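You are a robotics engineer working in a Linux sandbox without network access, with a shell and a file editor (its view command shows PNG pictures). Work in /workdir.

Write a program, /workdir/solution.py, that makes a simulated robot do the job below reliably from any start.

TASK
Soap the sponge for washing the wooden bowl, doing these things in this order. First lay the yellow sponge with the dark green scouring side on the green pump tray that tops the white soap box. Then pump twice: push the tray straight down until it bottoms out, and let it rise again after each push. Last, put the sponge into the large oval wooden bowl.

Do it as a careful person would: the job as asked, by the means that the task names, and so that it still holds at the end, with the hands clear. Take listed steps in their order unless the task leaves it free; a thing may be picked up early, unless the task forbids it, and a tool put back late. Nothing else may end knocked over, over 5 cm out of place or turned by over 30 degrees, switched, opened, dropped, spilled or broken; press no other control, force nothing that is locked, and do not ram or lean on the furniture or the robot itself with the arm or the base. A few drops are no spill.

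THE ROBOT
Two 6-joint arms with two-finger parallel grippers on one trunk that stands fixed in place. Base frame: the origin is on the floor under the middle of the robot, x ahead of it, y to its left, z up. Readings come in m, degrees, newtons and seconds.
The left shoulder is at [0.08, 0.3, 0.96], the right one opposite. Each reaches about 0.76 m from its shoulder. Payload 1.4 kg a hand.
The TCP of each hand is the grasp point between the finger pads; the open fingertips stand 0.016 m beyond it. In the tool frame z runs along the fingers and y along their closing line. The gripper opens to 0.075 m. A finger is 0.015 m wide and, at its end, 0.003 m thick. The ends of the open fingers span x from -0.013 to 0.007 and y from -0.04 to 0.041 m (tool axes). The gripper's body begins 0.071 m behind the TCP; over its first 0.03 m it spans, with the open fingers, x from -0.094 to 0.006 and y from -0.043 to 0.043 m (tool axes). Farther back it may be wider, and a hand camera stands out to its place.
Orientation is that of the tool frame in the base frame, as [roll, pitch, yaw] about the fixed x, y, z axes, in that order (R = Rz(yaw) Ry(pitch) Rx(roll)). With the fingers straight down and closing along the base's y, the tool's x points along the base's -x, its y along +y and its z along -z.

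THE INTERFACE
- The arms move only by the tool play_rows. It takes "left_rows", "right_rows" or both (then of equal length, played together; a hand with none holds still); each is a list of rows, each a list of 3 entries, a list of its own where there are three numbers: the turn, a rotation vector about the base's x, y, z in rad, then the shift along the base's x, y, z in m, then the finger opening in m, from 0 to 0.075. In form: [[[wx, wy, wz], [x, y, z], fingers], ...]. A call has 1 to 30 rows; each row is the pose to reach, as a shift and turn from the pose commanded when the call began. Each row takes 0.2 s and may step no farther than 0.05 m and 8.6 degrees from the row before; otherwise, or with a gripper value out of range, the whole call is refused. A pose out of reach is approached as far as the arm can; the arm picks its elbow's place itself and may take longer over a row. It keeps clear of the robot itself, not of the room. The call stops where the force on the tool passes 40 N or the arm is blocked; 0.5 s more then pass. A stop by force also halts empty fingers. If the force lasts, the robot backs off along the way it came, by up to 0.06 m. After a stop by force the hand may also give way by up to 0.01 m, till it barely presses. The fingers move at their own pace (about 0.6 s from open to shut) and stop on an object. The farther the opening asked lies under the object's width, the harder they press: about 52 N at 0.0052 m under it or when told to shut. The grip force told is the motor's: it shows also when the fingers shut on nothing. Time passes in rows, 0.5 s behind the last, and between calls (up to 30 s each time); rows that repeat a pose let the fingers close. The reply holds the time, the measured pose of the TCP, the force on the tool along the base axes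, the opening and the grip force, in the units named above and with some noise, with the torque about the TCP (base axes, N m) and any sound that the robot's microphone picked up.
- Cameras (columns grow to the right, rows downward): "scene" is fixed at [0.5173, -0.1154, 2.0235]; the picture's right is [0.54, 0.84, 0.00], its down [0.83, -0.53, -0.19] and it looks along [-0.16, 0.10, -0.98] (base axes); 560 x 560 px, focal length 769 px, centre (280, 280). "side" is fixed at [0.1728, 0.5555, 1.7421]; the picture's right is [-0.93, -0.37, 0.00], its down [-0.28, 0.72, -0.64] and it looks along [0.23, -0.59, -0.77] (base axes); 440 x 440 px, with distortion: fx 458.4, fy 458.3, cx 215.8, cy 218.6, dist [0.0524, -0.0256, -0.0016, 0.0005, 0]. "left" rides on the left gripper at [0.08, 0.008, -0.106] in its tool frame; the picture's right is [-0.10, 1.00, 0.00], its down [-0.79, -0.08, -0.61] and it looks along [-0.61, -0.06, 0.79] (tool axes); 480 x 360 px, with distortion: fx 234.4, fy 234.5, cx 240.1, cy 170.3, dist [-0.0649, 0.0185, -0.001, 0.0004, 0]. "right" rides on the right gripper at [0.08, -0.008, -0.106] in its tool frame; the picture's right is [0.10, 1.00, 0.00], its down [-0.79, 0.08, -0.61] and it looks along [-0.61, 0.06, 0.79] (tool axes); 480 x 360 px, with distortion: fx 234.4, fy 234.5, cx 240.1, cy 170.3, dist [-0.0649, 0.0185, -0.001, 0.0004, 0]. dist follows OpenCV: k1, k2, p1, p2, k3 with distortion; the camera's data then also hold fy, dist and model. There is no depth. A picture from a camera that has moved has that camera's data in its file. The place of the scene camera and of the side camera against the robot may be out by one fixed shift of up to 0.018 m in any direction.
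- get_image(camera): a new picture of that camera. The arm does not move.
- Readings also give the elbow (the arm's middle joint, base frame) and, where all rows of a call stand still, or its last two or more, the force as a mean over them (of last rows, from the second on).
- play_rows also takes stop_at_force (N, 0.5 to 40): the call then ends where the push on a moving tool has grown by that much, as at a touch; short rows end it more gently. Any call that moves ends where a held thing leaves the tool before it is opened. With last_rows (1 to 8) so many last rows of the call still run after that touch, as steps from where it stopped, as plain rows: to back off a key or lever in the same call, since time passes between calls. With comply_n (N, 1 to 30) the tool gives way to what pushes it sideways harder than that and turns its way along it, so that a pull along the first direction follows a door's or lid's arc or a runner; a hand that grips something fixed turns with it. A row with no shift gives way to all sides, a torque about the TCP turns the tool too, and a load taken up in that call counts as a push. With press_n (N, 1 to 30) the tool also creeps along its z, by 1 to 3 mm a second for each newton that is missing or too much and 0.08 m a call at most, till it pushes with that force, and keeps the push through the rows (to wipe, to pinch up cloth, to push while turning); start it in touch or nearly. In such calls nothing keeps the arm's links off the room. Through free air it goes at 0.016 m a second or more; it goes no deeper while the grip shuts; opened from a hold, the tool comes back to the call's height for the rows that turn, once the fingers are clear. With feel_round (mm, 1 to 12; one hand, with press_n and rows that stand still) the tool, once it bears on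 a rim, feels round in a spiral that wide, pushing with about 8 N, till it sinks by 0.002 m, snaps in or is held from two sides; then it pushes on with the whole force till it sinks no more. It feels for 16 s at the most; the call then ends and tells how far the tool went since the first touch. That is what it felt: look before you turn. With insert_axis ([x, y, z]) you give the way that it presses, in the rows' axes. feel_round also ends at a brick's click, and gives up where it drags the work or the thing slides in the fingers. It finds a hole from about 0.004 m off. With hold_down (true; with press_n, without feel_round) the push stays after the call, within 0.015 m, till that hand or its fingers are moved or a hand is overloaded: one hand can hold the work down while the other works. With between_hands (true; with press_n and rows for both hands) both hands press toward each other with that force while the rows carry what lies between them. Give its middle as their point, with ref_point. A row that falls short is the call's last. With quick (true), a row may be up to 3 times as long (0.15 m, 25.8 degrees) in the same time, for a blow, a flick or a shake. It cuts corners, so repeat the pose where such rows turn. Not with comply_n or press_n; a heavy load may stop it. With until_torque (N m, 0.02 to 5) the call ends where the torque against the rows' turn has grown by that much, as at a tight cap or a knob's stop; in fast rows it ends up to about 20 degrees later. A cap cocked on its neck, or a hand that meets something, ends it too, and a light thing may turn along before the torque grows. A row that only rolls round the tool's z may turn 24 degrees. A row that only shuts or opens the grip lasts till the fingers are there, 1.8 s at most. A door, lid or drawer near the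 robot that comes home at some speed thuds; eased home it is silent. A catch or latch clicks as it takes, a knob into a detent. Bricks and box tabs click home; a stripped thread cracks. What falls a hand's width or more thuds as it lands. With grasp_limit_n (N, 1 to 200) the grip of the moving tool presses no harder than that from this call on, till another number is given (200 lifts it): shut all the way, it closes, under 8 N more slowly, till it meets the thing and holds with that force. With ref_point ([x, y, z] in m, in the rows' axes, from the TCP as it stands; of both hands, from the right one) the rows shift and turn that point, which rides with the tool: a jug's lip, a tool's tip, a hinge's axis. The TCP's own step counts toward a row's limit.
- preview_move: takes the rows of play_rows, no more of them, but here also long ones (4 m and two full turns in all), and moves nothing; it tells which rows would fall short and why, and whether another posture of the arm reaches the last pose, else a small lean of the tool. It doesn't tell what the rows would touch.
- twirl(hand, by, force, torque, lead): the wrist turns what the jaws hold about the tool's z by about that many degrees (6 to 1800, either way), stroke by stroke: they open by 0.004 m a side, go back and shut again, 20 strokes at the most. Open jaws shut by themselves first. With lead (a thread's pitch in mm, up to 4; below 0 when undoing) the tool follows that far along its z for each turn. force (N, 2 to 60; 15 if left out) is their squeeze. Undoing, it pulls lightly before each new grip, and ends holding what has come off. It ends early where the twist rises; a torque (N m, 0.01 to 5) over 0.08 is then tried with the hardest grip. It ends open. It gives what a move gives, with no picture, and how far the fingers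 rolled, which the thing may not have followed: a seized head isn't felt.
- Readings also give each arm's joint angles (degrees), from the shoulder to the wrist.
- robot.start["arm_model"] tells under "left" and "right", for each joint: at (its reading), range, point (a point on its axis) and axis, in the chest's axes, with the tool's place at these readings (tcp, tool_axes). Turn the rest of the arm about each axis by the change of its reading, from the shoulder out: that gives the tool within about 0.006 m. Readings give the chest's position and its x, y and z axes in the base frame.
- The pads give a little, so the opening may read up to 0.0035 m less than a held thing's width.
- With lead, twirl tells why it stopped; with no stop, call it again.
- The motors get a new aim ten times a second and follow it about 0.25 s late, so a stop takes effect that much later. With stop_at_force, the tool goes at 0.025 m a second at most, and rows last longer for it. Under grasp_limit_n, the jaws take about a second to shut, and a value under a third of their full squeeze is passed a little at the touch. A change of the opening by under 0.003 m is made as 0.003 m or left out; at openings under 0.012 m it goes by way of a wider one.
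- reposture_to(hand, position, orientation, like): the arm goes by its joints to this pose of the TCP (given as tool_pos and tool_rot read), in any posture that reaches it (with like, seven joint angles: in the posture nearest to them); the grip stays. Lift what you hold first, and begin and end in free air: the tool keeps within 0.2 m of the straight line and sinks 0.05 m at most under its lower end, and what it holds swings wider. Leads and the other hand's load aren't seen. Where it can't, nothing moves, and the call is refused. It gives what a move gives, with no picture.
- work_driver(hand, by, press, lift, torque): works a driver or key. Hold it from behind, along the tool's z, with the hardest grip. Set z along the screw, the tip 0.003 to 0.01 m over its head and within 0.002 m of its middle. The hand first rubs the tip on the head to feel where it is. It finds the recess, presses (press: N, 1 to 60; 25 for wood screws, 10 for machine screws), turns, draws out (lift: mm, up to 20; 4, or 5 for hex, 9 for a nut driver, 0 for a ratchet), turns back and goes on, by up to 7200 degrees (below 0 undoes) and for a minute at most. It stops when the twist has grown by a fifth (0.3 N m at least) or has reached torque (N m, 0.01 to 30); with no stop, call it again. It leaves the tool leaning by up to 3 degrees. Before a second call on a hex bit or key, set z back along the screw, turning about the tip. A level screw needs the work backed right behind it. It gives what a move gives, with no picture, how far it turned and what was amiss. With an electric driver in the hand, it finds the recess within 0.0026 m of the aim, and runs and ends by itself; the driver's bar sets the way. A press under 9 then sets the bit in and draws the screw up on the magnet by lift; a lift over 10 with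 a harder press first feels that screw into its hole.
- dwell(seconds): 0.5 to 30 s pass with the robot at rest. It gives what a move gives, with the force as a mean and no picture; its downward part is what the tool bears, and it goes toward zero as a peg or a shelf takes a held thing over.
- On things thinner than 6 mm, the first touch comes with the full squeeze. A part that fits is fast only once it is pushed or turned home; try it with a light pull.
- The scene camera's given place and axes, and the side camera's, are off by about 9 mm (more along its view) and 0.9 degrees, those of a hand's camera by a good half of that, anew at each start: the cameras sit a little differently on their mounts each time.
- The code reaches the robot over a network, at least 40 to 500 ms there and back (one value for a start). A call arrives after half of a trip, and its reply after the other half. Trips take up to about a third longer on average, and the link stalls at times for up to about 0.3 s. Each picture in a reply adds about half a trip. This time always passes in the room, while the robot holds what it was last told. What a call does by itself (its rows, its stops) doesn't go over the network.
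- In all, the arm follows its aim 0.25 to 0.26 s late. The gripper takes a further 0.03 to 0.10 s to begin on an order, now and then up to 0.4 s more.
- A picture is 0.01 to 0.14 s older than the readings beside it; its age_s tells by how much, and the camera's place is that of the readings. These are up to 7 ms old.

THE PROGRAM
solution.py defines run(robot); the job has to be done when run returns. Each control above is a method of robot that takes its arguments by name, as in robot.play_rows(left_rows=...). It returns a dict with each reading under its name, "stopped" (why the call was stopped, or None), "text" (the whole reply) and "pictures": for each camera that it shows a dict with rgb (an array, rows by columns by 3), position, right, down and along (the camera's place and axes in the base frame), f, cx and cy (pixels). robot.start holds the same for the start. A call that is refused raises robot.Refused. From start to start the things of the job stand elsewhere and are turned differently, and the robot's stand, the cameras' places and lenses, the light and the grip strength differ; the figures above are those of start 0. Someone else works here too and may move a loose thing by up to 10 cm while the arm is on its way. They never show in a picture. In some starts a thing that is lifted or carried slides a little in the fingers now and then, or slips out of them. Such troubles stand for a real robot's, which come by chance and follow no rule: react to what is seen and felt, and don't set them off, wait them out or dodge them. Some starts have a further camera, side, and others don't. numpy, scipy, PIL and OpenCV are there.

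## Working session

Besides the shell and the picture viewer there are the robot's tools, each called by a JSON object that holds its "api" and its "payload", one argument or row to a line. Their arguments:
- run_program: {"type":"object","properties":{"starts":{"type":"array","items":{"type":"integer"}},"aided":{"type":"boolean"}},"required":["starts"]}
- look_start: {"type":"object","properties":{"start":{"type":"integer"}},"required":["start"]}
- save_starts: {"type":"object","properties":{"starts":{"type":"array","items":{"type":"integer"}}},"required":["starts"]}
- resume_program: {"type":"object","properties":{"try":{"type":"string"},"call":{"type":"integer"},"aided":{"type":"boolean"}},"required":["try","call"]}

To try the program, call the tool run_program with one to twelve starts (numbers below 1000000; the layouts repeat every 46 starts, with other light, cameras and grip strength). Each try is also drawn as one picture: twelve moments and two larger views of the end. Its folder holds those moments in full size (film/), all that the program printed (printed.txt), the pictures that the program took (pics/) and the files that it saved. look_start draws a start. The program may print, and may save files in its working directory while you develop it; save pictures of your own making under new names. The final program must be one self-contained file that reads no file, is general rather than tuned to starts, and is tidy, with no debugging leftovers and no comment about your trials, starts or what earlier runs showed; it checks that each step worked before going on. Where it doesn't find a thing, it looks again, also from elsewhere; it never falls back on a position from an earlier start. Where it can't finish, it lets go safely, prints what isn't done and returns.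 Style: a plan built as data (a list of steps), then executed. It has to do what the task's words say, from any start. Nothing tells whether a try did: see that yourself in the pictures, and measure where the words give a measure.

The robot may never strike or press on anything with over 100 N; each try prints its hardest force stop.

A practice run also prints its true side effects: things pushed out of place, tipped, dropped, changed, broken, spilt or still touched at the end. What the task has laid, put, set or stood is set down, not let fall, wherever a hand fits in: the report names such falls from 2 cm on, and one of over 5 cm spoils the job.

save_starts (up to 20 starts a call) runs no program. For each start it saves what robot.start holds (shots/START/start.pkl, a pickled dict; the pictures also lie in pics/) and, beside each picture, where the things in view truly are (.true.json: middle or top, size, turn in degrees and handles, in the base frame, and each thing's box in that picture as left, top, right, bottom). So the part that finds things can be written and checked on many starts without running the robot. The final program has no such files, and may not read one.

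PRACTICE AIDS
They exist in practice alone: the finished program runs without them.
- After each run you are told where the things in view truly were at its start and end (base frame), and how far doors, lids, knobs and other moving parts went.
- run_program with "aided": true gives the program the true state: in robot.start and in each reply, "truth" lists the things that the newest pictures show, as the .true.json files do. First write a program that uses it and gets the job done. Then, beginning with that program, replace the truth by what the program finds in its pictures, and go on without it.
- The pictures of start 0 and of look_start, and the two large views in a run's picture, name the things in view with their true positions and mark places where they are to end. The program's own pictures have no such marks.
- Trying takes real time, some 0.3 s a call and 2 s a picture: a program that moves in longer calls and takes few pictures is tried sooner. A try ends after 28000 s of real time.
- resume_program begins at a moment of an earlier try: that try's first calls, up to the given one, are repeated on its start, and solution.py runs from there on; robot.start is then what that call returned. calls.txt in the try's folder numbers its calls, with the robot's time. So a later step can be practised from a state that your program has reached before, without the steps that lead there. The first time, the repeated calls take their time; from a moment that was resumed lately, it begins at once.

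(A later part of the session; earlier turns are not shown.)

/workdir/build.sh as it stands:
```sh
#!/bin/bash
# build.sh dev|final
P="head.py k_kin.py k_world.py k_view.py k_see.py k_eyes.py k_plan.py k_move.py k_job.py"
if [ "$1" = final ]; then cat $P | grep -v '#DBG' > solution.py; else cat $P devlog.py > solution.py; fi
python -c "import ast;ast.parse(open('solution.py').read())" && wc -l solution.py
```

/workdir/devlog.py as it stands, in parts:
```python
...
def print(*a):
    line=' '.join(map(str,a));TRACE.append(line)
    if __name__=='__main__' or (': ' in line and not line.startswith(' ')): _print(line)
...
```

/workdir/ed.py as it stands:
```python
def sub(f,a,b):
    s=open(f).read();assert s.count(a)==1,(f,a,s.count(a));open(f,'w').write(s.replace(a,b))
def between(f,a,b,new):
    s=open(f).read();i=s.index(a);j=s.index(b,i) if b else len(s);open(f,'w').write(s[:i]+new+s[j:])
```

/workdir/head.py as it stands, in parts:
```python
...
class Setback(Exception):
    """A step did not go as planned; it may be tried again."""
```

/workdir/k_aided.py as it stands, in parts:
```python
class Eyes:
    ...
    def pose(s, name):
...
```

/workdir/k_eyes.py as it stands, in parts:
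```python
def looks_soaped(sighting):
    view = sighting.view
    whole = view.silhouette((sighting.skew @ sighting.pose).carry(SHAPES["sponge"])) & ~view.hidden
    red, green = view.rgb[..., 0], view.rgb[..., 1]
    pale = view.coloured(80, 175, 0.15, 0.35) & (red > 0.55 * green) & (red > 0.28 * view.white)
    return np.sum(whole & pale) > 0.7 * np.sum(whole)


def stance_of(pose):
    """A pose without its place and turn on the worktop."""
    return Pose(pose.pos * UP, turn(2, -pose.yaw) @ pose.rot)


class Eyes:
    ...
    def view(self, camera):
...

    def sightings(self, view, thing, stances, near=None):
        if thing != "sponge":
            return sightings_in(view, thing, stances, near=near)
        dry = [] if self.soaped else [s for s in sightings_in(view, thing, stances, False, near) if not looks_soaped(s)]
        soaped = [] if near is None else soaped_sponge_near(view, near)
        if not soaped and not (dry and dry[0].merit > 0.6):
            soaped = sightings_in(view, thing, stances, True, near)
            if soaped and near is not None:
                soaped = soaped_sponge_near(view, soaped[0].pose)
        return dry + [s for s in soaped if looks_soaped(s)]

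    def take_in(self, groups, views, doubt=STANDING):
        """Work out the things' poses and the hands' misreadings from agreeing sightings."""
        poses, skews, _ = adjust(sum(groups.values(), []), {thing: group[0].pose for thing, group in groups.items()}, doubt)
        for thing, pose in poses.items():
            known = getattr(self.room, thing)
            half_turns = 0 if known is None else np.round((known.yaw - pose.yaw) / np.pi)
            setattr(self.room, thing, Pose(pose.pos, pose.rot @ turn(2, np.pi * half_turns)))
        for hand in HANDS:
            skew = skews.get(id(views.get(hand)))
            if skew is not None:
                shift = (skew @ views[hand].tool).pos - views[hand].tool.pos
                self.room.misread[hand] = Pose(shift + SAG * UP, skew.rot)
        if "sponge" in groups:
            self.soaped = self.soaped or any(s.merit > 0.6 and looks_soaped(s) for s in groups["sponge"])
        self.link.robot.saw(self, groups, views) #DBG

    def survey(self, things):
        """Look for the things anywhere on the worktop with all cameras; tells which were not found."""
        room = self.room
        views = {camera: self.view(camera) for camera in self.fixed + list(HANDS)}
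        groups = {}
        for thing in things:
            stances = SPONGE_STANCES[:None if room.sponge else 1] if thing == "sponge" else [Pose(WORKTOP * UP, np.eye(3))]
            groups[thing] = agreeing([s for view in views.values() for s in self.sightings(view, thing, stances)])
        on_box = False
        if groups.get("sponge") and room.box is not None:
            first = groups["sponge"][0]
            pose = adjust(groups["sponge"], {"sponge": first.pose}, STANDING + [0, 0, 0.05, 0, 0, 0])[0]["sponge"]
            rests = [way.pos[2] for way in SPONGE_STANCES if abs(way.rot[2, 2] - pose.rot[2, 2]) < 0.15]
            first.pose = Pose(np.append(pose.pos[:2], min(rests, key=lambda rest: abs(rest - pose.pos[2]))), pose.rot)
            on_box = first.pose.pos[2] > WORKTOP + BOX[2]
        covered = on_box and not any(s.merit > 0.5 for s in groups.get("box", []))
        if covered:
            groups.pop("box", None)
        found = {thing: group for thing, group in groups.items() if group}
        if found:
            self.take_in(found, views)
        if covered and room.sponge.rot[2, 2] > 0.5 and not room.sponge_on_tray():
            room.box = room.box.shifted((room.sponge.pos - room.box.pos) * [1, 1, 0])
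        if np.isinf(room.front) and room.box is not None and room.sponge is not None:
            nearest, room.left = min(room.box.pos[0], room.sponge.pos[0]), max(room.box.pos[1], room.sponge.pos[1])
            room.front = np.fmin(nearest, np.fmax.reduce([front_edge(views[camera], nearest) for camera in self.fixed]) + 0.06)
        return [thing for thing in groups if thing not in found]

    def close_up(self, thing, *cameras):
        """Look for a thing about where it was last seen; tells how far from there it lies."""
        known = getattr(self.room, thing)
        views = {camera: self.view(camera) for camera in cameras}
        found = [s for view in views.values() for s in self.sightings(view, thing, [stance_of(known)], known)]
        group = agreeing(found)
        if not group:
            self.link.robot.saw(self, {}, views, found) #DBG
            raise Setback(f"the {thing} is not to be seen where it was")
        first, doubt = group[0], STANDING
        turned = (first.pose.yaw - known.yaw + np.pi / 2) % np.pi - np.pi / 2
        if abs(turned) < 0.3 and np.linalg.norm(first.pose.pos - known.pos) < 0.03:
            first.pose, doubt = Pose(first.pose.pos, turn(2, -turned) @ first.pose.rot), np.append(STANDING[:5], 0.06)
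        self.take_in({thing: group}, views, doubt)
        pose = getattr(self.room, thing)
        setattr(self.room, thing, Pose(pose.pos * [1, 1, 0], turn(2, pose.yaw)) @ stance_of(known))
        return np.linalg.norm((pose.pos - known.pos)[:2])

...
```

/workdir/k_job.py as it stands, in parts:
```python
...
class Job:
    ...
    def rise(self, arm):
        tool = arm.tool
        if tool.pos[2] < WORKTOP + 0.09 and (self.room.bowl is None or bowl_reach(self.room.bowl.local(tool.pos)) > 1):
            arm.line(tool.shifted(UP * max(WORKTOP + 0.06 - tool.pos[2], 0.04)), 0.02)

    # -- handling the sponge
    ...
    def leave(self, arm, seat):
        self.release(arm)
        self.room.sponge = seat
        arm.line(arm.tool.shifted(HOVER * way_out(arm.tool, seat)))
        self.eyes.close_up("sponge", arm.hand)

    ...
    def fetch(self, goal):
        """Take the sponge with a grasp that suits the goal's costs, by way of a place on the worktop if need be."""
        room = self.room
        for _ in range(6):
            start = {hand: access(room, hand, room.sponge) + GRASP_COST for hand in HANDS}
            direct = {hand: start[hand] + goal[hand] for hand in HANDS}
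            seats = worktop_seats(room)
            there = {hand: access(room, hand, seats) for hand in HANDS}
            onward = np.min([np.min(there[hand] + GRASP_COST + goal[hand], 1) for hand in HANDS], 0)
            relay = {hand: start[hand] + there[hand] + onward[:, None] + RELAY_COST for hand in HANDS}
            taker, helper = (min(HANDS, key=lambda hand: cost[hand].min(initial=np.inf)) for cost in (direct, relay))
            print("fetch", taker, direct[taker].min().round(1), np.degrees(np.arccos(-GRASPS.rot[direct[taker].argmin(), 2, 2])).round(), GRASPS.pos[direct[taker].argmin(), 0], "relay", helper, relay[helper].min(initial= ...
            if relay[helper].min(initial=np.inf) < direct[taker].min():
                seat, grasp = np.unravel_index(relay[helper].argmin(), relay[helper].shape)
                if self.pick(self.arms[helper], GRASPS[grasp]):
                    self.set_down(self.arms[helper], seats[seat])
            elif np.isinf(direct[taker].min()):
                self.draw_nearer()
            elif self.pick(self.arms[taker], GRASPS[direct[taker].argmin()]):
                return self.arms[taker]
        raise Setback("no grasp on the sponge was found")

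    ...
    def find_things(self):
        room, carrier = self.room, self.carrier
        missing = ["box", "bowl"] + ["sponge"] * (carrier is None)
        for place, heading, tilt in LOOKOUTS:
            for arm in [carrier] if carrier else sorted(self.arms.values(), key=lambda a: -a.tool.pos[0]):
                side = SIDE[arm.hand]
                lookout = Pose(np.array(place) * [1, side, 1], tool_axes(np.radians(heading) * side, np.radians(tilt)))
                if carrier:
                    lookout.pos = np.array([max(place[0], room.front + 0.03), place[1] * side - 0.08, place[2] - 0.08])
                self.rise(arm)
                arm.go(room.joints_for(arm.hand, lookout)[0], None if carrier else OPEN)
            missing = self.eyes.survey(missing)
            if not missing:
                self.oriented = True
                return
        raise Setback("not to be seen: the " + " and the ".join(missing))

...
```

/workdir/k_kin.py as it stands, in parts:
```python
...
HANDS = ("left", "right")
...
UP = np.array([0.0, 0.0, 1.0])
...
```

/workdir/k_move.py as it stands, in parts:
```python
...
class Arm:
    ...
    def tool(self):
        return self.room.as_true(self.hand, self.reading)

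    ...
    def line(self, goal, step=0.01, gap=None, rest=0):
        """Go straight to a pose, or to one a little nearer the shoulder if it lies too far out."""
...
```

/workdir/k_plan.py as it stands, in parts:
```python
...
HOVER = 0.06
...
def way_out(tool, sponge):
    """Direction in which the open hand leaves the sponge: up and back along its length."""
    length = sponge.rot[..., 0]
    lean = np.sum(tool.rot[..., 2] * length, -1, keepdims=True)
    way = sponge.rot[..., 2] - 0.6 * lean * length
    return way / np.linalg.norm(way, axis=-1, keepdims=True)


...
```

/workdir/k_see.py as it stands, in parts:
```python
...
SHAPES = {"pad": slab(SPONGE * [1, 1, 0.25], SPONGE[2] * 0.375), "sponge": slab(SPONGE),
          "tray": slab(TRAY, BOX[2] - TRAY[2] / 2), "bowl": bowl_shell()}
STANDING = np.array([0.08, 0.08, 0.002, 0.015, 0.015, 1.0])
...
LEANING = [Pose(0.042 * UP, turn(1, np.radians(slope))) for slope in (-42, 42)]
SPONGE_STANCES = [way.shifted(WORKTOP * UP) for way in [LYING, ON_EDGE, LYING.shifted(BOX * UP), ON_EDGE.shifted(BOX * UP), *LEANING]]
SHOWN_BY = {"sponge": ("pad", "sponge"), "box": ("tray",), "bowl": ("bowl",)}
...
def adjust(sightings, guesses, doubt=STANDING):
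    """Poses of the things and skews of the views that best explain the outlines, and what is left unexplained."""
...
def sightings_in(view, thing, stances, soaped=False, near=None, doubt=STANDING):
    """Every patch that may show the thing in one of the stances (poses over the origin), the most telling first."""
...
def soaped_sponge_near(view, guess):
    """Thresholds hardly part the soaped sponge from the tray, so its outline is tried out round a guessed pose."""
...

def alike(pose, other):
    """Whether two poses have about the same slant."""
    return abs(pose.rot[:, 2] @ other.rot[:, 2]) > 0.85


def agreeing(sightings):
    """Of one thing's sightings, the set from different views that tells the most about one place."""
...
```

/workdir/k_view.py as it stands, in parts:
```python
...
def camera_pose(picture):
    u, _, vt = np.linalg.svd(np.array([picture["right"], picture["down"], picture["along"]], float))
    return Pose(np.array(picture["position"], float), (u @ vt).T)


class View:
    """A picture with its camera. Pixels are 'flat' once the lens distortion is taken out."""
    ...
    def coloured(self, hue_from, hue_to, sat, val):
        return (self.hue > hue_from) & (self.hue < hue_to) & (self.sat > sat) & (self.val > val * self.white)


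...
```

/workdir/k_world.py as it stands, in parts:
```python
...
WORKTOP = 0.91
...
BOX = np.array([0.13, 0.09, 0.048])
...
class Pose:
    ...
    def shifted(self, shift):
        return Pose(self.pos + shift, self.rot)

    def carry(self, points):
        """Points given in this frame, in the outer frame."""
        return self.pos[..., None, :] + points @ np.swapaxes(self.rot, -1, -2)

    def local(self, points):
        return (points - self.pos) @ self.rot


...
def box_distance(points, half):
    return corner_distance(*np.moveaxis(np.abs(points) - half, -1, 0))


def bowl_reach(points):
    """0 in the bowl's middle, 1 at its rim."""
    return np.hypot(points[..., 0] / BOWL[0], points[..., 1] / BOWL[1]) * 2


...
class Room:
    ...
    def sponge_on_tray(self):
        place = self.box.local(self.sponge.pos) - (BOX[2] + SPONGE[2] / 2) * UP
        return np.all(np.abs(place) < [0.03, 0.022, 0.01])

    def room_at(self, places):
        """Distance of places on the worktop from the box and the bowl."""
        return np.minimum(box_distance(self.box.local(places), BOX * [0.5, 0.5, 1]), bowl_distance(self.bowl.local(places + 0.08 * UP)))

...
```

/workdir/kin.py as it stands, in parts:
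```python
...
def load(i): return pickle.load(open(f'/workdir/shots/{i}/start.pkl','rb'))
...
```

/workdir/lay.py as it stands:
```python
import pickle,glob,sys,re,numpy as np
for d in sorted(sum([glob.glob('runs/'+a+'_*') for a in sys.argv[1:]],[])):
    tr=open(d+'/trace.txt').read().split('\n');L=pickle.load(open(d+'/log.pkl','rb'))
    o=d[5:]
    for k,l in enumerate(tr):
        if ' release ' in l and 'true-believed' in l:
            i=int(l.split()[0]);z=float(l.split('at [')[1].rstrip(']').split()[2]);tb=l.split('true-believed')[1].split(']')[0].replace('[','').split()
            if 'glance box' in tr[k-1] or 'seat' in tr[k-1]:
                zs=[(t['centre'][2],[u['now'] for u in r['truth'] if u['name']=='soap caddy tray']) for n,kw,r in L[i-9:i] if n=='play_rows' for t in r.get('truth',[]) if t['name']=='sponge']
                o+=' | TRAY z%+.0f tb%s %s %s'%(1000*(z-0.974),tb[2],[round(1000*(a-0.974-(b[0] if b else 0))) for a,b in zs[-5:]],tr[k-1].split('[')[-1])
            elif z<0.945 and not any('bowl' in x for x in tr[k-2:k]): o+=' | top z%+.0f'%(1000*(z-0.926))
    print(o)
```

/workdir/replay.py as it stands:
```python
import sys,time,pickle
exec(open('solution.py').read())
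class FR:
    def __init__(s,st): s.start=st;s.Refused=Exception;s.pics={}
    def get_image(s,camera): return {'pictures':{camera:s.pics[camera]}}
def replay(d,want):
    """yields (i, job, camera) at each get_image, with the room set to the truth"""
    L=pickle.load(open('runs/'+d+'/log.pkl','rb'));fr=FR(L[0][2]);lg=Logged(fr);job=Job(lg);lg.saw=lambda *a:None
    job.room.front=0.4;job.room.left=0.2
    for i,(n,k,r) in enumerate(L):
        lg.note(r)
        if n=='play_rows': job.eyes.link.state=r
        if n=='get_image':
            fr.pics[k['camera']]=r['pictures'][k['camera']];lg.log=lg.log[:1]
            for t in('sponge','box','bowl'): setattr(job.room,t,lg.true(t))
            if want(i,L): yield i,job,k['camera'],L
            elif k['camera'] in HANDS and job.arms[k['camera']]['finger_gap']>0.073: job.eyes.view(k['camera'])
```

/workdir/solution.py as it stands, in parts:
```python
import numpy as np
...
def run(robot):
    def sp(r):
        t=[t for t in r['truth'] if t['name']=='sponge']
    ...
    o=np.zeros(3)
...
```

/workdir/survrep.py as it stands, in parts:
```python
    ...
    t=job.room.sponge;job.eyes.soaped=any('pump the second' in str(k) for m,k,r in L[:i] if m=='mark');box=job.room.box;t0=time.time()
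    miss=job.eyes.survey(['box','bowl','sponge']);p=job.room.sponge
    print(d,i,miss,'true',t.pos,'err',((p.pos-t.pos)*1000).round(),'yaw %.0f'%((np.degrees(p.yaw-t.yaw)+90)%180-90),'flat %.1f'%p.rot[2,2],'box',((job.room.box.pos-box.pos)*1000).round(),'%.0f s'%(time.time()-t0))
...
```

```bash
cd /workdir && ls runs/021_start43/pics/*.png && python - <<'E'
import cv2,glob,numpy as np
f=sorted(glob.glob('runs/021_start43/pics/*_left.png'))[-4:];g=sorted(glob.glob('runs/021_start43/pics/*_side.png'))[-4:]
a=[cv2.resize(cv2.imread(x)[30:290,140:400],(390,390),interpolation=cv2.INTER_CUBIC) for x in f]
b=[cv2.resize(cv2.imread(x)[280:440,0:160],(390,390),interpolation=cv2.INTER_CUBIC) for x in g]
im=np.vstack([np.hstack(a),np.hstack(b)]);cv2.imwrite('view/a.png',(255*(im/255)**0.7).astype(np.uint8))
E
```

```text
runs/021_start43/pics/056_left.png
runs/021_start43/pics/058_left.png
runs/021_start43/pics/059_side.png
runs/021_start43/pics/061_left.png
runs/021_start43/pics/062_side.png
runs/021_start43/pics/064_left.png
runs/021_start43/pics/065_side.png
runs/021_start43/pics/068_left.png
runs/021_start43/pics/069_side.png
```

View /workdir/view/a.png

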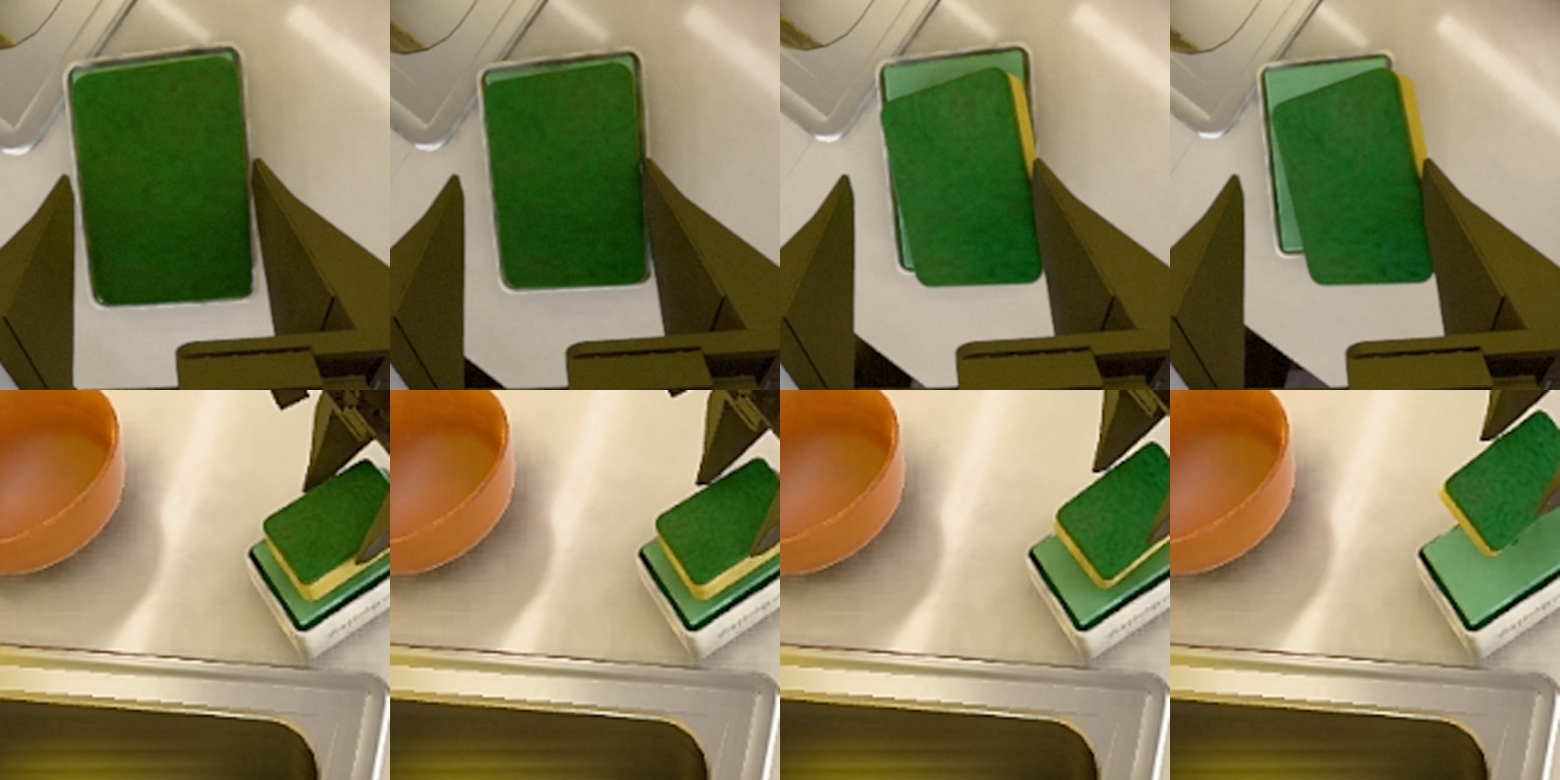

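```bash
cd /workdir && export OMP_NUM_THREADS=1 && python - <<'E'
from ed import *
sub('k_job.py','''        arm.line(arm.tool.shifted(HOVER * way_out(arm.tool, seat)))
''','''        tool = arm.tool
        for height in (0.035, HOVER):
            arm.line(tool.shifted(height * way_out(tool, seat)))
''')
E
./build.sh dev; cat > padcol.py <<'E'
import sys,pickle,glob,re
exec(open('replay.py').read())
R=[]
for d in sorted(sum([glob.glob(f'runs/{p}') for p in sys.argv[1:]],[])):
    try: L=pickle.load(open(d+'/log.pkl','rb'))
    except Exception: continue
    pics={};soaped=False;T={}
    for i,(n,k,r) in enumerate(L):
        for t in r.get('truth',[]): T[t['name']]=t
        if T.get('soap caddy tray',{}).get('now',0)>0.005: break
        if n=='get_image': pics[k['camera']]=r['pictures'][k['camera']]
        if n=='saw' and 'mis' in k or (n=='saw' and len(k)>2):
            for th,g in k.items():
                if th in('sponge','box'):
                    for cam,m,p in g:
                        if m<0.55 or (th=='box' and len(k)==2): continue
                        v=View(pics[cam],camera_pose(pics[cam]));w=np.zeros(v.val.shape,np.uint8);cv2.fillPoly(w,[p.round().astype(np.int32)],1);w=cv2.erode(w,np.ones((3,3)))>0
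                        g_=w&v.coloured(85,175,0.15,0.05)
                        if g_.sum()<30: continue
                        R.append((th,cam in HANDS,np.median(v.rgb[g_][:,0]/v.rgb[g_][:,1]),np.median(v.val[g_])/v.white,np.median(v.hue[g_]),np.median(v.rgb[g_][:,0])/v.white,np.median(v.rgb[g_][:,2]/v.rgb[g_][:,1]),d[5:],i))
for th in('sponge','box'):
    for hand in(False,True):
        a=np.array([r[2:7] for r in R if r[0]==th and r[1]==hand]);print(th,hand,len(a))
        for j,nm in enumerate(('r/g','val','hue','red','b/g')): print('   ',nm,np.percentile(a[:,j],[0,2,10,50,90,98,100]))
pickle.dump(R,open('/tmp/padcol.pkl','wb'))
E
python padcol.py '01[2-8]_*'
```

```text
1555 solution.py
sponge False 117
    r/g [0.152 0.175 0.215 0.296 0.53  0.583 0.699]
    val [0.231 0.275 0.303 0.335 0.375 0.422 0.542]
    hue [ 98.818  99.571 108.218 116.642 123.665 127.636 131.29 ]
    red [0.047 0.059 0.07  0.099 0.194 0.257 0.277]
    b/g [0.165 0.19  0.208 0.268 0.411 0.511 0.557]
sponge True 387
    r/g [0.098 0.176 0.362 0.543 0.688 0.758 0.802]
    val [0.224 0.244 0.268 0.317 0.407 0.47  0.736]
    hue [ 88.729  93.537  96.483 104.803 114.505 123.188 134.921]
    red [0.022 0.044 0.104 0.167 0.268 0.347 0.469]
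    b/g [0.064 0.143 0.247 0.393 0.55  0.609 0.674]
box False 132
    r/g [0.543 0.576 0.594 0.63  0.673 0.708 0.73 ]
    val [0.589 0.643 0.677 0.736 0.801 0.855 0.999]
    hue [105.895 110.501 118.365 125.071 132.402 137.845 147.707]
    red [0.369 0.405 0.422 0.455 0.533 0.571 0.669]
    b/g [0.61  0.625 0.642 0.664 0.697 0.718 0.754]
box True 124
    r/g [0.631 0.635 0.64  0.691 0.742 0.763 0.766]
    val [0.581 0.599 0.654 0.736 0.863 0.906 0.972]
    hue [ 97.848  99.781 104.14  115.418 124.499 126.58  128.111]
    red [0.39  0.407 0.442 0.512 0.631 0.671 0.711]
    b/g [0.598 0.614 0.633 0.664 0.697 0.707 0.727]
```

```bash
cd /workdir && export OMP_NUM_THREADS=1 && python - <<'E'
from ed import *
between('k_eyes.py','    def sightings(self','    def take_in','''    def sightings(self, views, thing, stances, near=None):
        """The soaped sponge has nearly the tray's colour, so it is looked for only if no dry one shows clearly."""
        dry = thing == "sponge" and not self.soaped
        found = [s for view in views for s in sightings_in(view, thing, stances, near=near)] if dry or thing != "sponge" else []
        if thing != "sponge":
            return found
        found = [s for s in found if not looks_soaped(s)]
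        if all(s.merit < 0.6 for s in found):
            found += [s for view in views for s in soaped_sightings_in(view, stances, near) if looks_soaped(s)]
        return found

''')
sub('k_eyes.py','''        dry = thing == "sponge" and not self.soaped
        found = [s for view in views for s in sightings_in(view, thing, stances, near=near)] if dry or thing != "sponge" else []
        if thing != "sponge":
            return found
        found = [s for s in found if not looks_soaped(s)]
''','''        found = (s for view in views for s in sightings_in(view, thing, stances, near=near))
        if thing != "sponge":
            return list(found)
        found = [] if self.soaped else [s for s in found if not looks_soaped(s)]
''')
sub('k_eyes.py','agreeing([s for view in views.values() for s in self.sightings(view, thing, stances)])','agreeing(self.sightings(views.values(), thing, stances))')
sub('k_eyes.py','found = [s for view in views.values() for s in self.sightings(view, thing, [stance_of(known)], known)]','found = self.sightings(views.values(), thing, [stance_of(known)], known)')
sub('k_see.py','''def alike(pose''','''def soaped_sightings_in(view, stances, near):
    if near is None:
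        return sightings_in(view, "sponge", stances, True)
    return soaped_sponge_near(view, near) or [
        fine for rough in sightings_in(view, "sponge", stances, True, near)[:1] for fine in soaped_sponge_near(view, rough.pose)]


def alike(pose''')
sub('k_world.py','''    def room_at(''','''    def sponge_afloat(self):
        """Whether the sponge is taken to lie at the tray's height but beside the box, which cannot be."""
        place = self.box.local(self.sponge.pos)
        return place[2] > BOX[2] and np.any(np.abs(place[:2]) > BOX[:2] / 2)

    def room_at(''')
sub('k_job.py','''        for _ in range(6):
            start = {''','''        for _ in range(6):
            if room.sponge_afloat():
                raise Setback("the sponge or the soap box has been moved")
            start = {''')
E
./build.sh dev;  (python survrep.py 018_start43 016_start35 014_start9 > /tmp/g1.txt 2>&1 & python survrep.py 015_start19 015_start20 015_start28 > /tmp/g2.txt 2>&1; wait); grep -hv sweep /tmp/g1.txt /tmp/g2.txt; python lay.py 017 018
```

```text
1568 solution.py
018_start43 127 [] true [0.417 0.208 0.926] err [ 31. -41.  54.] yaw 67 flat 1.0 box [ 19. -12.  -1.] 13 s
018_start43 152 [] true [0.417 0.208 0.926] err [ 31. -41.  54.] yaw 67 flat 1.0 box [ 18. -12.  -1.] 14 s
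018_start43 225 [] true [0.417 0.208 0.926] err [ 32. -42.  54.] yaw 67 flat 1.0 box [ 20. -13.  -1.] 13 s
016_start35 78 [] true [ 0.552 -0.026  0.953] err [-4. -3. -1.] yaw -2 flat 0.8 box [-5. -3.  0.] 15 s
016_start35 112 [] true [ 0.552 -0.026  0.953] err [-2. -2. -1.] yaw -2 flat 0.8 box [-3. -2. -0.] 17 s
016_start35 134 [] true [ 0.552 -0.026  0.953] err [-3. -2. -1.] yaw -2 flat 0.8 box [-3. -2. -0.] 16 s
014_start9 40 [] true [ 0.374 -0.291  1.104] err [   4.  449. -177.] yaw 40 flat 1.0 box [-21. -25.  -1.] 10 s
014_start9 131 [] true [0.507 0.015 0.943] err [-5.  2. -2.] yaw 1 flat 0.0 box [-8. -2. -1.] 5 s
014_start9 157 [] true [0.486 0.057 0.926] err [-6.  2.  0.] yaw 1 flat 1.0 box [-8. -0. -1.] 6 s
015_start19 44 [] true [ 0.434 -0.026  0.926] err [2. 4. 1.] yaw -0 flat 1.0 box [ 0.  1. -2.] 15 s
015_start20 102 [] true [0.536 0.212 0.989] err [-6. -4. -0.] yaw -0 flat 0.0 box [0. 0. 0.] 7 s
015_start20 111 [] true [0.536 0.212 0.989] err [-6. -4. -0.] yaw -0 flat 0.0 box [0. 0. 0.] 6 s
015_start20 120 [] true [0.536 0.212 0.989] err [-7. -4. -0.] yaw -0 flat 0.0 box [0. 0. 0.] 6 s
015_start28 92 [] true [ 0.43  -0.031  0.926] err [4. 2. 1.] yaw -1 flat 1.0 box [ 4.  1. -0.] 17 s
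015_start28 135 [] true [ 0.431 -0.029  0.926] err [5. 1. 1.] yaw -0 flat 1.0 box [ 5.  0. -0.] 17 s
017_start33 | TRAY z+4 tb-6 [73, 65, 21, 4] -1 -5 -3] | top z+4
017_start35 | top z+4
017_start40 | TRAY z+2 tb-2 [30, 29, 2] -3  0 -4] | top z+2
017_start42 | TRAY z+5 tb-8 [78, 69, 9, 5] 1 2 0]
017_start43 | TRAY z+13 tb2 [60, 34, 37, 43, 13] seat 0 0.0
017_start45 | TRAY z+3 tb-2 [44, 32, 13, 3] -1  0 -2] | top z+4
018_start35 | TRAY z+4 tb-4 [41, 76, 84, 27, 4] seat 1 3.6
018_start43 | TRAY z+20 tb8 [58, 41, 47, 20] seat 0 0.0
018_start47 | TRAY z+11 tb7 [47, 27, 35, 19, 11] seat 18 8.4
018_start48 | TRAY z+13 tb0 [61, 67, 39, 13]  3  2 -6] | top z+3
018_start49 | top z+3 | TRAY z+7 tb-2 [72, 37, 7]  1 -3 -1]
018_start50 | TRAY z+10 tb-2 [78, 37, 11]  1 -1 -3]
018_start51 | TRAY z+10 tb-2 [35, 35, 10] -6  3 -5] | top z+4
018_start52 | TRAY z+13 tb3 [105, 113, 48, 37, 13] seat 0 0.5 | top z+4
018_start53 | TRAY z+10 tb-1 [34, 38, 15, 10] -2 -2 -3]
018_start54 | TRAY z+7 tb-3 [111, 36, 29, 7] -2  0 -2]
018_start55 | TRAY z+2 tb-4 [89, 34, 2]  1  3 -2]
018_start56 | TRAY z+10 tb-2 [97, 45, 25, 10] -1 -5 -1] | top z+7
```

```bash
cd /workdir && export OMP_NUM_THREADS=1 && cat > t.py <<'E'
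exec(open('replay.py').read())
for i,job,cam,L in replay('018_start43',lambda i,L:i==126):
    e=job.eyes;print(job.room.sponge.pos,np.degrees(job.room.sponge.yaw),e.link.robot.T['sponge'])
    views={c:e.view(c) for c in e.fixed+list(HANDS)};nm={id(v):c for c,v in views.items()}
    f=e.sightings(views.values(),'sponge',SPONGE_STANCES)
    def sh(s): print(nm[id(s.view)],s.shape,'%.2f'%s.merit,s.pose.pos,'%.0f'%np.degrees(s.pose.yaw),s.pose.rot[:,2],looks_soaped(s),s.edge.mean(0))
    seen=set()
    for s in sorted(f,key=lambda s:-s.merit):
        k=(id(s.view),round(s.pose.pos[2],2),s.shape)
        if s.merit>0.3 and k not in seen: sh(s);seen.add(k)
    print('group');[sh(s) for s in agreeing(f)]
    break
E
python t.py
```

```text
[0.417 0.208 0.926] -123.15792388467223 {'name': 'sponge', 'centre': [0.417, 0.208, 0.926], 'corners': [[0.466, 0.229, 0.939], [0.416, 0.262, 0.939], [0.367, 0.187, 0.939], [0.417, 0.154, 0.939]], 'top_z': 0.942}
side sponge 0.84 [0.417 0.209 0.974] 58 [ 0.001 -0.002  1.   ] False [196.801 387.978]
side sponge 0.82 [0.42  0.192 0.926] 58 [-0.001 -0.     1.   ] False [196.461 388.276]
scene sponge 0.79 [0.431 0.215 0.974] 57 [-0.001  0.004  1.   ] False [184.967 210.836]
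scene sponge 0.76 [0.435 0.225 0.952] 55 [-0.385 -0.546  0.744] False [184.967 210.836]
scene sponge 0.74 [0.441 0.232 0.926] 57 [0.001 0.    1.   ] False [184.967 210.836]
left pad 0.66 [0.47  0.158 0.975] 32 [ 0.003 -0.001  1.   ] False [277.97  102.258]
right pad 0.65 [0.443 0.071 0.975] 46 [0.009 0.015 1.   ] False [318.167  88.317]
right sponge 0.63 [ 0.439 -0.052  0.926] 21 [0.    0.003 1.   ] False [270.735  35.845]
right pad 0.62 [ 0.441 -0.05   0.926] 21 [-0.     0.003  1.   ] False [270.238  42.149]
side sponge 0.54 [0.414 0.203 0.952] 44 [0.467 0.468 0.75 ] False [196.801 387.978]
group
side sponge 0.84 [0.417 0.209 0.974] 58 [ 0.001 -0.002  1.   ] False [196.801 387.978]
scene sponge 0.79 [0.431 0.215 0.974] 57 [-0.001  0.004  1.   ] False [184.967 210.836]
left pad 0.66 [0.47  0.158 0.975] 32 [ 0.003 -0.001  1.   ] False [277.97  102.258]
right pad 0.65 [0.443 0.071 0.975] 46 [0.009 0.015 1.   ] False [318.167  88.317]
```

```bash
cd /workdir && export OMP_NUM_THREADS=1 && python - <<'E'
from ed import *
sub('k_eyes.py','(sighting.skew @ sighting.pose).carry(SHAPES["sponge"])) & ~view.hidden','(sighting.skew @ sighting.pose).carry(SHAPES[sighting.shape])) & ~view.hidden')
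between('k_eyes.py','    def survey(self','        if np.isinf(room.front)','''    def find_sponge(self, views, box):
        """Agreeing sightings of the sponge, at the height of what it rests on. One that has been handled may rest in any way."""
        def possible(pose):
            return box is None or not afloat(pose, box, 0.03)

        stances = SPONGE_STANCES[:1] if self.room.sponge is None else SPONGE_STANCES
        group = agreeing([s for s in self.sightings(views, "sponge", stances) if possible(s.pose)])
        if group and len(stances) > 1:
            free = adjust(group, {"sponge": group[0].pose}, STANDING + [0, 0, 0.05, 0, 0, 0])[0]["sponge"]
            rests = [free.shifted((way.pos - free.pos) * UP) for way in stances if abs(way.rot[2, 2] - free.rot[2, 2]) < 0.15]
            group[0].pose = min(filter(possible, rests), key=lambda rest: abs(rest.pos[2] - free.pos[2]), default=group[0].pose)
        return group

    def survey(self, with_sponge):
        """Look for the things anywhere on the worktop with all cameras; tells which were not found."""
        room = self.room
        views = {camera: self.view(camera) for camera in self.fixed + list(HANDS)}
        groups = {thing: agreeing(self.sightings(views.values(), thing, [ON_WORKTOP])) for thing in ("box", "bowl")}
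        box = next((s.pose for s in groups["box"] if s.merit > 0.5), None)
        if with_sponge:
            groups["sponge"] = self.find_sponge(views.values(), box)
        covered = box is None and any(s.pose.pos[2] > WORKTOP + BOX[2] for s in groups.get("sponge", [])[:1])
        if covered:
            del groups["box"]
        found = {thing: group for thing, group in groups.items() if group}
        if found:
            self.take_in(found, views)
        if covered and room.sponge.rot[2, 2] > 0.5 and not room.sponge_on_tray():
            room.box = room.box.shifted((room.sponge.pos - room.box.pos) * [1, 1, 0])
''')
sub('k_eyes.py','return [thing for thing in groups if thing not in found]','return set(groups) - set(found)')
sub('k_see.py','SPONGE_STANCES = [way.shifted(WORKTOP * UP) for way in [','ON_WORKTOP = Pose(WORKTOP * UP, np.eye(3))\nSPONGE_STANCES = [ON_WORKTOP @ way for way in [')
between('k_world.py','    def sponge_afloat','    def room_at','')
sub('k_world.py','''def bowl_reach(points):''','''def afloat(sponge, box, margin=0.0):
    """Whether a sponge with this pose would lie at the tray's height but beside the box, which cannot be."""
    place = box.local(sponge.pos)
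    return place[2] > BOX[2] and box_distance(place[:2], BOX[:2] / 2) > margin


def bowl_reach(points):''')
sub('k_job.py','room.sponge_afloat()','afloat(room.sponge, room.box)')
sub('k_job.py','''        missing = ["box", "bowl"] + ["sponge"] * (carrier is None)
''','''        missing = {"sponge", "box", "bowl"}
''')
sub('k_job.py','missing = self.eyes.survey(missing)','missing &= self.eyes.survey(with_sponge=carrier is None)')
sub('k_job.py','" and the ".join(missing)','" and the ".join(sorted(missing))')
sub('survrep.py',"survey(['box','bowl','sponge'])","survey(True)")
E
./build.sh dev;  (python survrep.py 018_start43 016_start35 014_start9 > /tmp/g1.txt 2>&1 & python survrep.py 015_start19 015_start20 015_start28 > /tmp/g2.txt 2>&1; wait); grep -hv sweep /tmp/g1.txt /tmp/g2.txt; cat survtest.py closetest.py | head -80
```

```text
1576 solution.py
018_start43 127 set() true [0.417 0.208 0.926] err [ 10. -13.   1.] yaw 1 flat 1.0 box [ 10. -12.   0.] 11 s
018_start43 152 set() true [0.417 0.208 0.926] err [ 10. -13.   1.] yaw 0 flat 1.0 box [ 10. -12.  -0.] 12 s
018_start43 225 set() true [0.417 0.208 0.926] err [ 10. -14.   1.] yaw 0 flat 1.0 box [ 10. -12.   0.] 11 s
016_start35 78 set() true [ 0.552 -0.026  0.953] err [-4. -3. -1.] yaw -2 flat 0.8 box [-5. -3.  0.] 14 s
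016_start35 112 set() true [ 0.552 -0.026  0.953] err [-2. -2. -1.] yaw -2 flat 0.8 box [-3. -2. -0.] 15 s
016_start35 134 set() true [ 0.552 -0.026  0.953] err [-3. -2. -1.] yaw -2 flat 0.8 box [-3. -2. -0.] 15 s
014_start9 40 set() true [ 0.374 -0.291  1.104] err [  -0.  440. -172.] yaw 37 flat 1.0 box [-25. -31.  -7.] 13 s
014_start9 131 set() true [0.507 0.015 0.943] err [-5.  2. -2.] yaw 1 flat 0.0 box [-8. -2. -1.] 5 s
014_start9 157 set() true [0.486 0.057 0.926] err [-6.  2.  0.] yaw 1 flat 1.0 box [-8. -0. -1.] 5 s
015_start19 44 set() true [ 0.434 -0.026  0.926] err [2. 4. 1.] yaw -0 flat 1.0 box [ 0.  1. -2.] 14 s
015_start20 102 set() true [0.536 0.212 0.989] err [-6. -4. -0.] yaw -0 flat 0.0 box [0. 0. 0.] 7 s
015_start20 111 set() true [0.536 0.212 0.989] err [-6. -4. -0.] yaw -0 flat 0.0 box [0. 0. 0.] 7 s
015_start20 120 set() true [0.536 0.212 0.989] err [-7. -4. -0.] yaw -0 flat 0.0 box [0. 0. 0.] 6 s
015_start28 92 set() true [ 0.43  -0.031  0.926] err [4. 2. 1.] yaw -1 flat 1.0 box [ 4.  1. -0.] 17 s
015_start28 135 set() true [ 0.431 -0.029  0.926] err [5. 1. 1.] yaw -0 flat 1.0 box [ 5.  0. -0.] 16 s
from seeshow import *
import glob,os
def mkview(p,c,st):
    v=View(p,toolof(st,c) if c in HANDS else None)
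    for h in HANDS:
        ce,ra=arm_balls(h,jointsof(st,h),st[h+'_finger_gap']);v.hidden|=v.covered_by(ce,ra+(0.003 if h==c else 0.015))
    return v
def survey(views):
    groups={n:agreeing(sum([sightings_in(v,n,ST[n]) for v in views],[])) for n in ST}
    groups={n:g for n,g in groups.items() if g}
    poses,skews,left=adjust(sum(groups.values(),[]),{n:g[0].pose for n,g in groups.items()})
    return groups,poses,skews,left
def report(tag,views,r,names):
    t=time.time();groups,poses,skews,left=survey(views);o=tag
    for n in ST:
        if n not in poses: o+=' |   NONE  ';continue
        T=getattr(r,n);d=np.linalg.norm((poses[n].pos-T.pos)[:2]);a=(np.degrees(poses[n].yaw-T.yaw)+90)%180-90
        o+=' | %3.0f %3.0f%s %-16s'%(d*1000,a,'*' if d>0.035 or abs(a)>8 else ' ',' '.join('%s%d'%(names[views.index(s.view)][:2],s.merit*10) for s in groups[n]))
    print(o,'%.0f %.1fs'%(left,time.time()-t),flush=True)
    return groups
if __name__=='__main__':
  if sys.argv[1]=='runs':
    for d in sys.argv[2:]:
        L=pickle.load(open(d+'/log.pkl','rb'));st=L[0][2];V={}
        for n,k,r in L:
            if n=='play_rows':
                if V: break
                st=r
            if n=='get_image': V[k['camera']]=mkview(r['pictures'][k['camera']],k['camera'],st)
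        r=room_of(truth(int(d.split('start')[1])%46))
        report(d[5:],list(V.values()),r,list(V))
        V.pop('side',0);report(d[5:],list(V.values()),r,list(V))
  else:
    for i in range(int(sys.argv[1]),int(sys.argv[2])):
        s=load(i);report('%2d'%i,[mkview(p,c,s) for c,p in s['pictures'].items()],room_of(truth(i)),list(s['pictures']))
from seeshow import *
for f in ('k_eyes.py',): exec(open(f).read())
class FA:
    def __init__(s,st): s.state=st;s.held={h:None for h in HANDS}
    def tool(s,h): return toolof(s.state,h)
    def joints(s,h): return jointsof(s.state,h)
    def opening(s,h): return s.state[h+'_finger_gap']
    def picture(s,c): return s.pic
def truepose(T,n):
    r=room_of(T);return getattr(r,n)
if __name__=='__main__':
  ims=[]
  for d in sys.argv[1:]:
    L=pickle.load(open('runs/'+d+'/log.pkl','rb'));fa=FA(L[0][2]);room=Room();ey=Eyes(fa,room);T={};step=''
    for i,(n,k,r) in enumerate(L):
        for t in r.get('truth',[]): T[t['name']]=t
        if n=='mark': step=k[0]
        if n=='play_rows': fa.state=r
        if n=='get_image' and k['camera'] in HANDS and not step.startswith(('find','take')):
            h=k['camera'];fa.pic=r['pictures'][h];tp=truepose(T,'sponge')
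            if 0.02<fa.opening(h)<0.05 or np.linalg.norm(fa.tool(h).pos-tp.pos)>0.15 or tp.pos[0]>0.7: continue
            room.sponge=tp;t=time.time();p=ey.close_up(h,'sponge')
            if p is None: print(d,i,'NONE');ims.append(draw(ey.view(h),[]));continue
            w=np.degrees(Rotation.from_matrix(p.rot@tp.rot.T).as_rotvec())
            print(d,i,h[0],ey.last.shape,'%.2f'%ey.last.merit,'S' if looks_soaped(ey.last) else 'd',(p.pos-tp.pos)*1000,w,'dist %.0f'%(1000*np.linalg.norm(fa.tool(h).pos-tp.pos)),'%.1fs'%(time.time()-t))
            if ey.last.merit<0.6: ims.append(draw(ey.last.view,[ey.last]))
  if ims: sheet(ims[:16],4,300)
```

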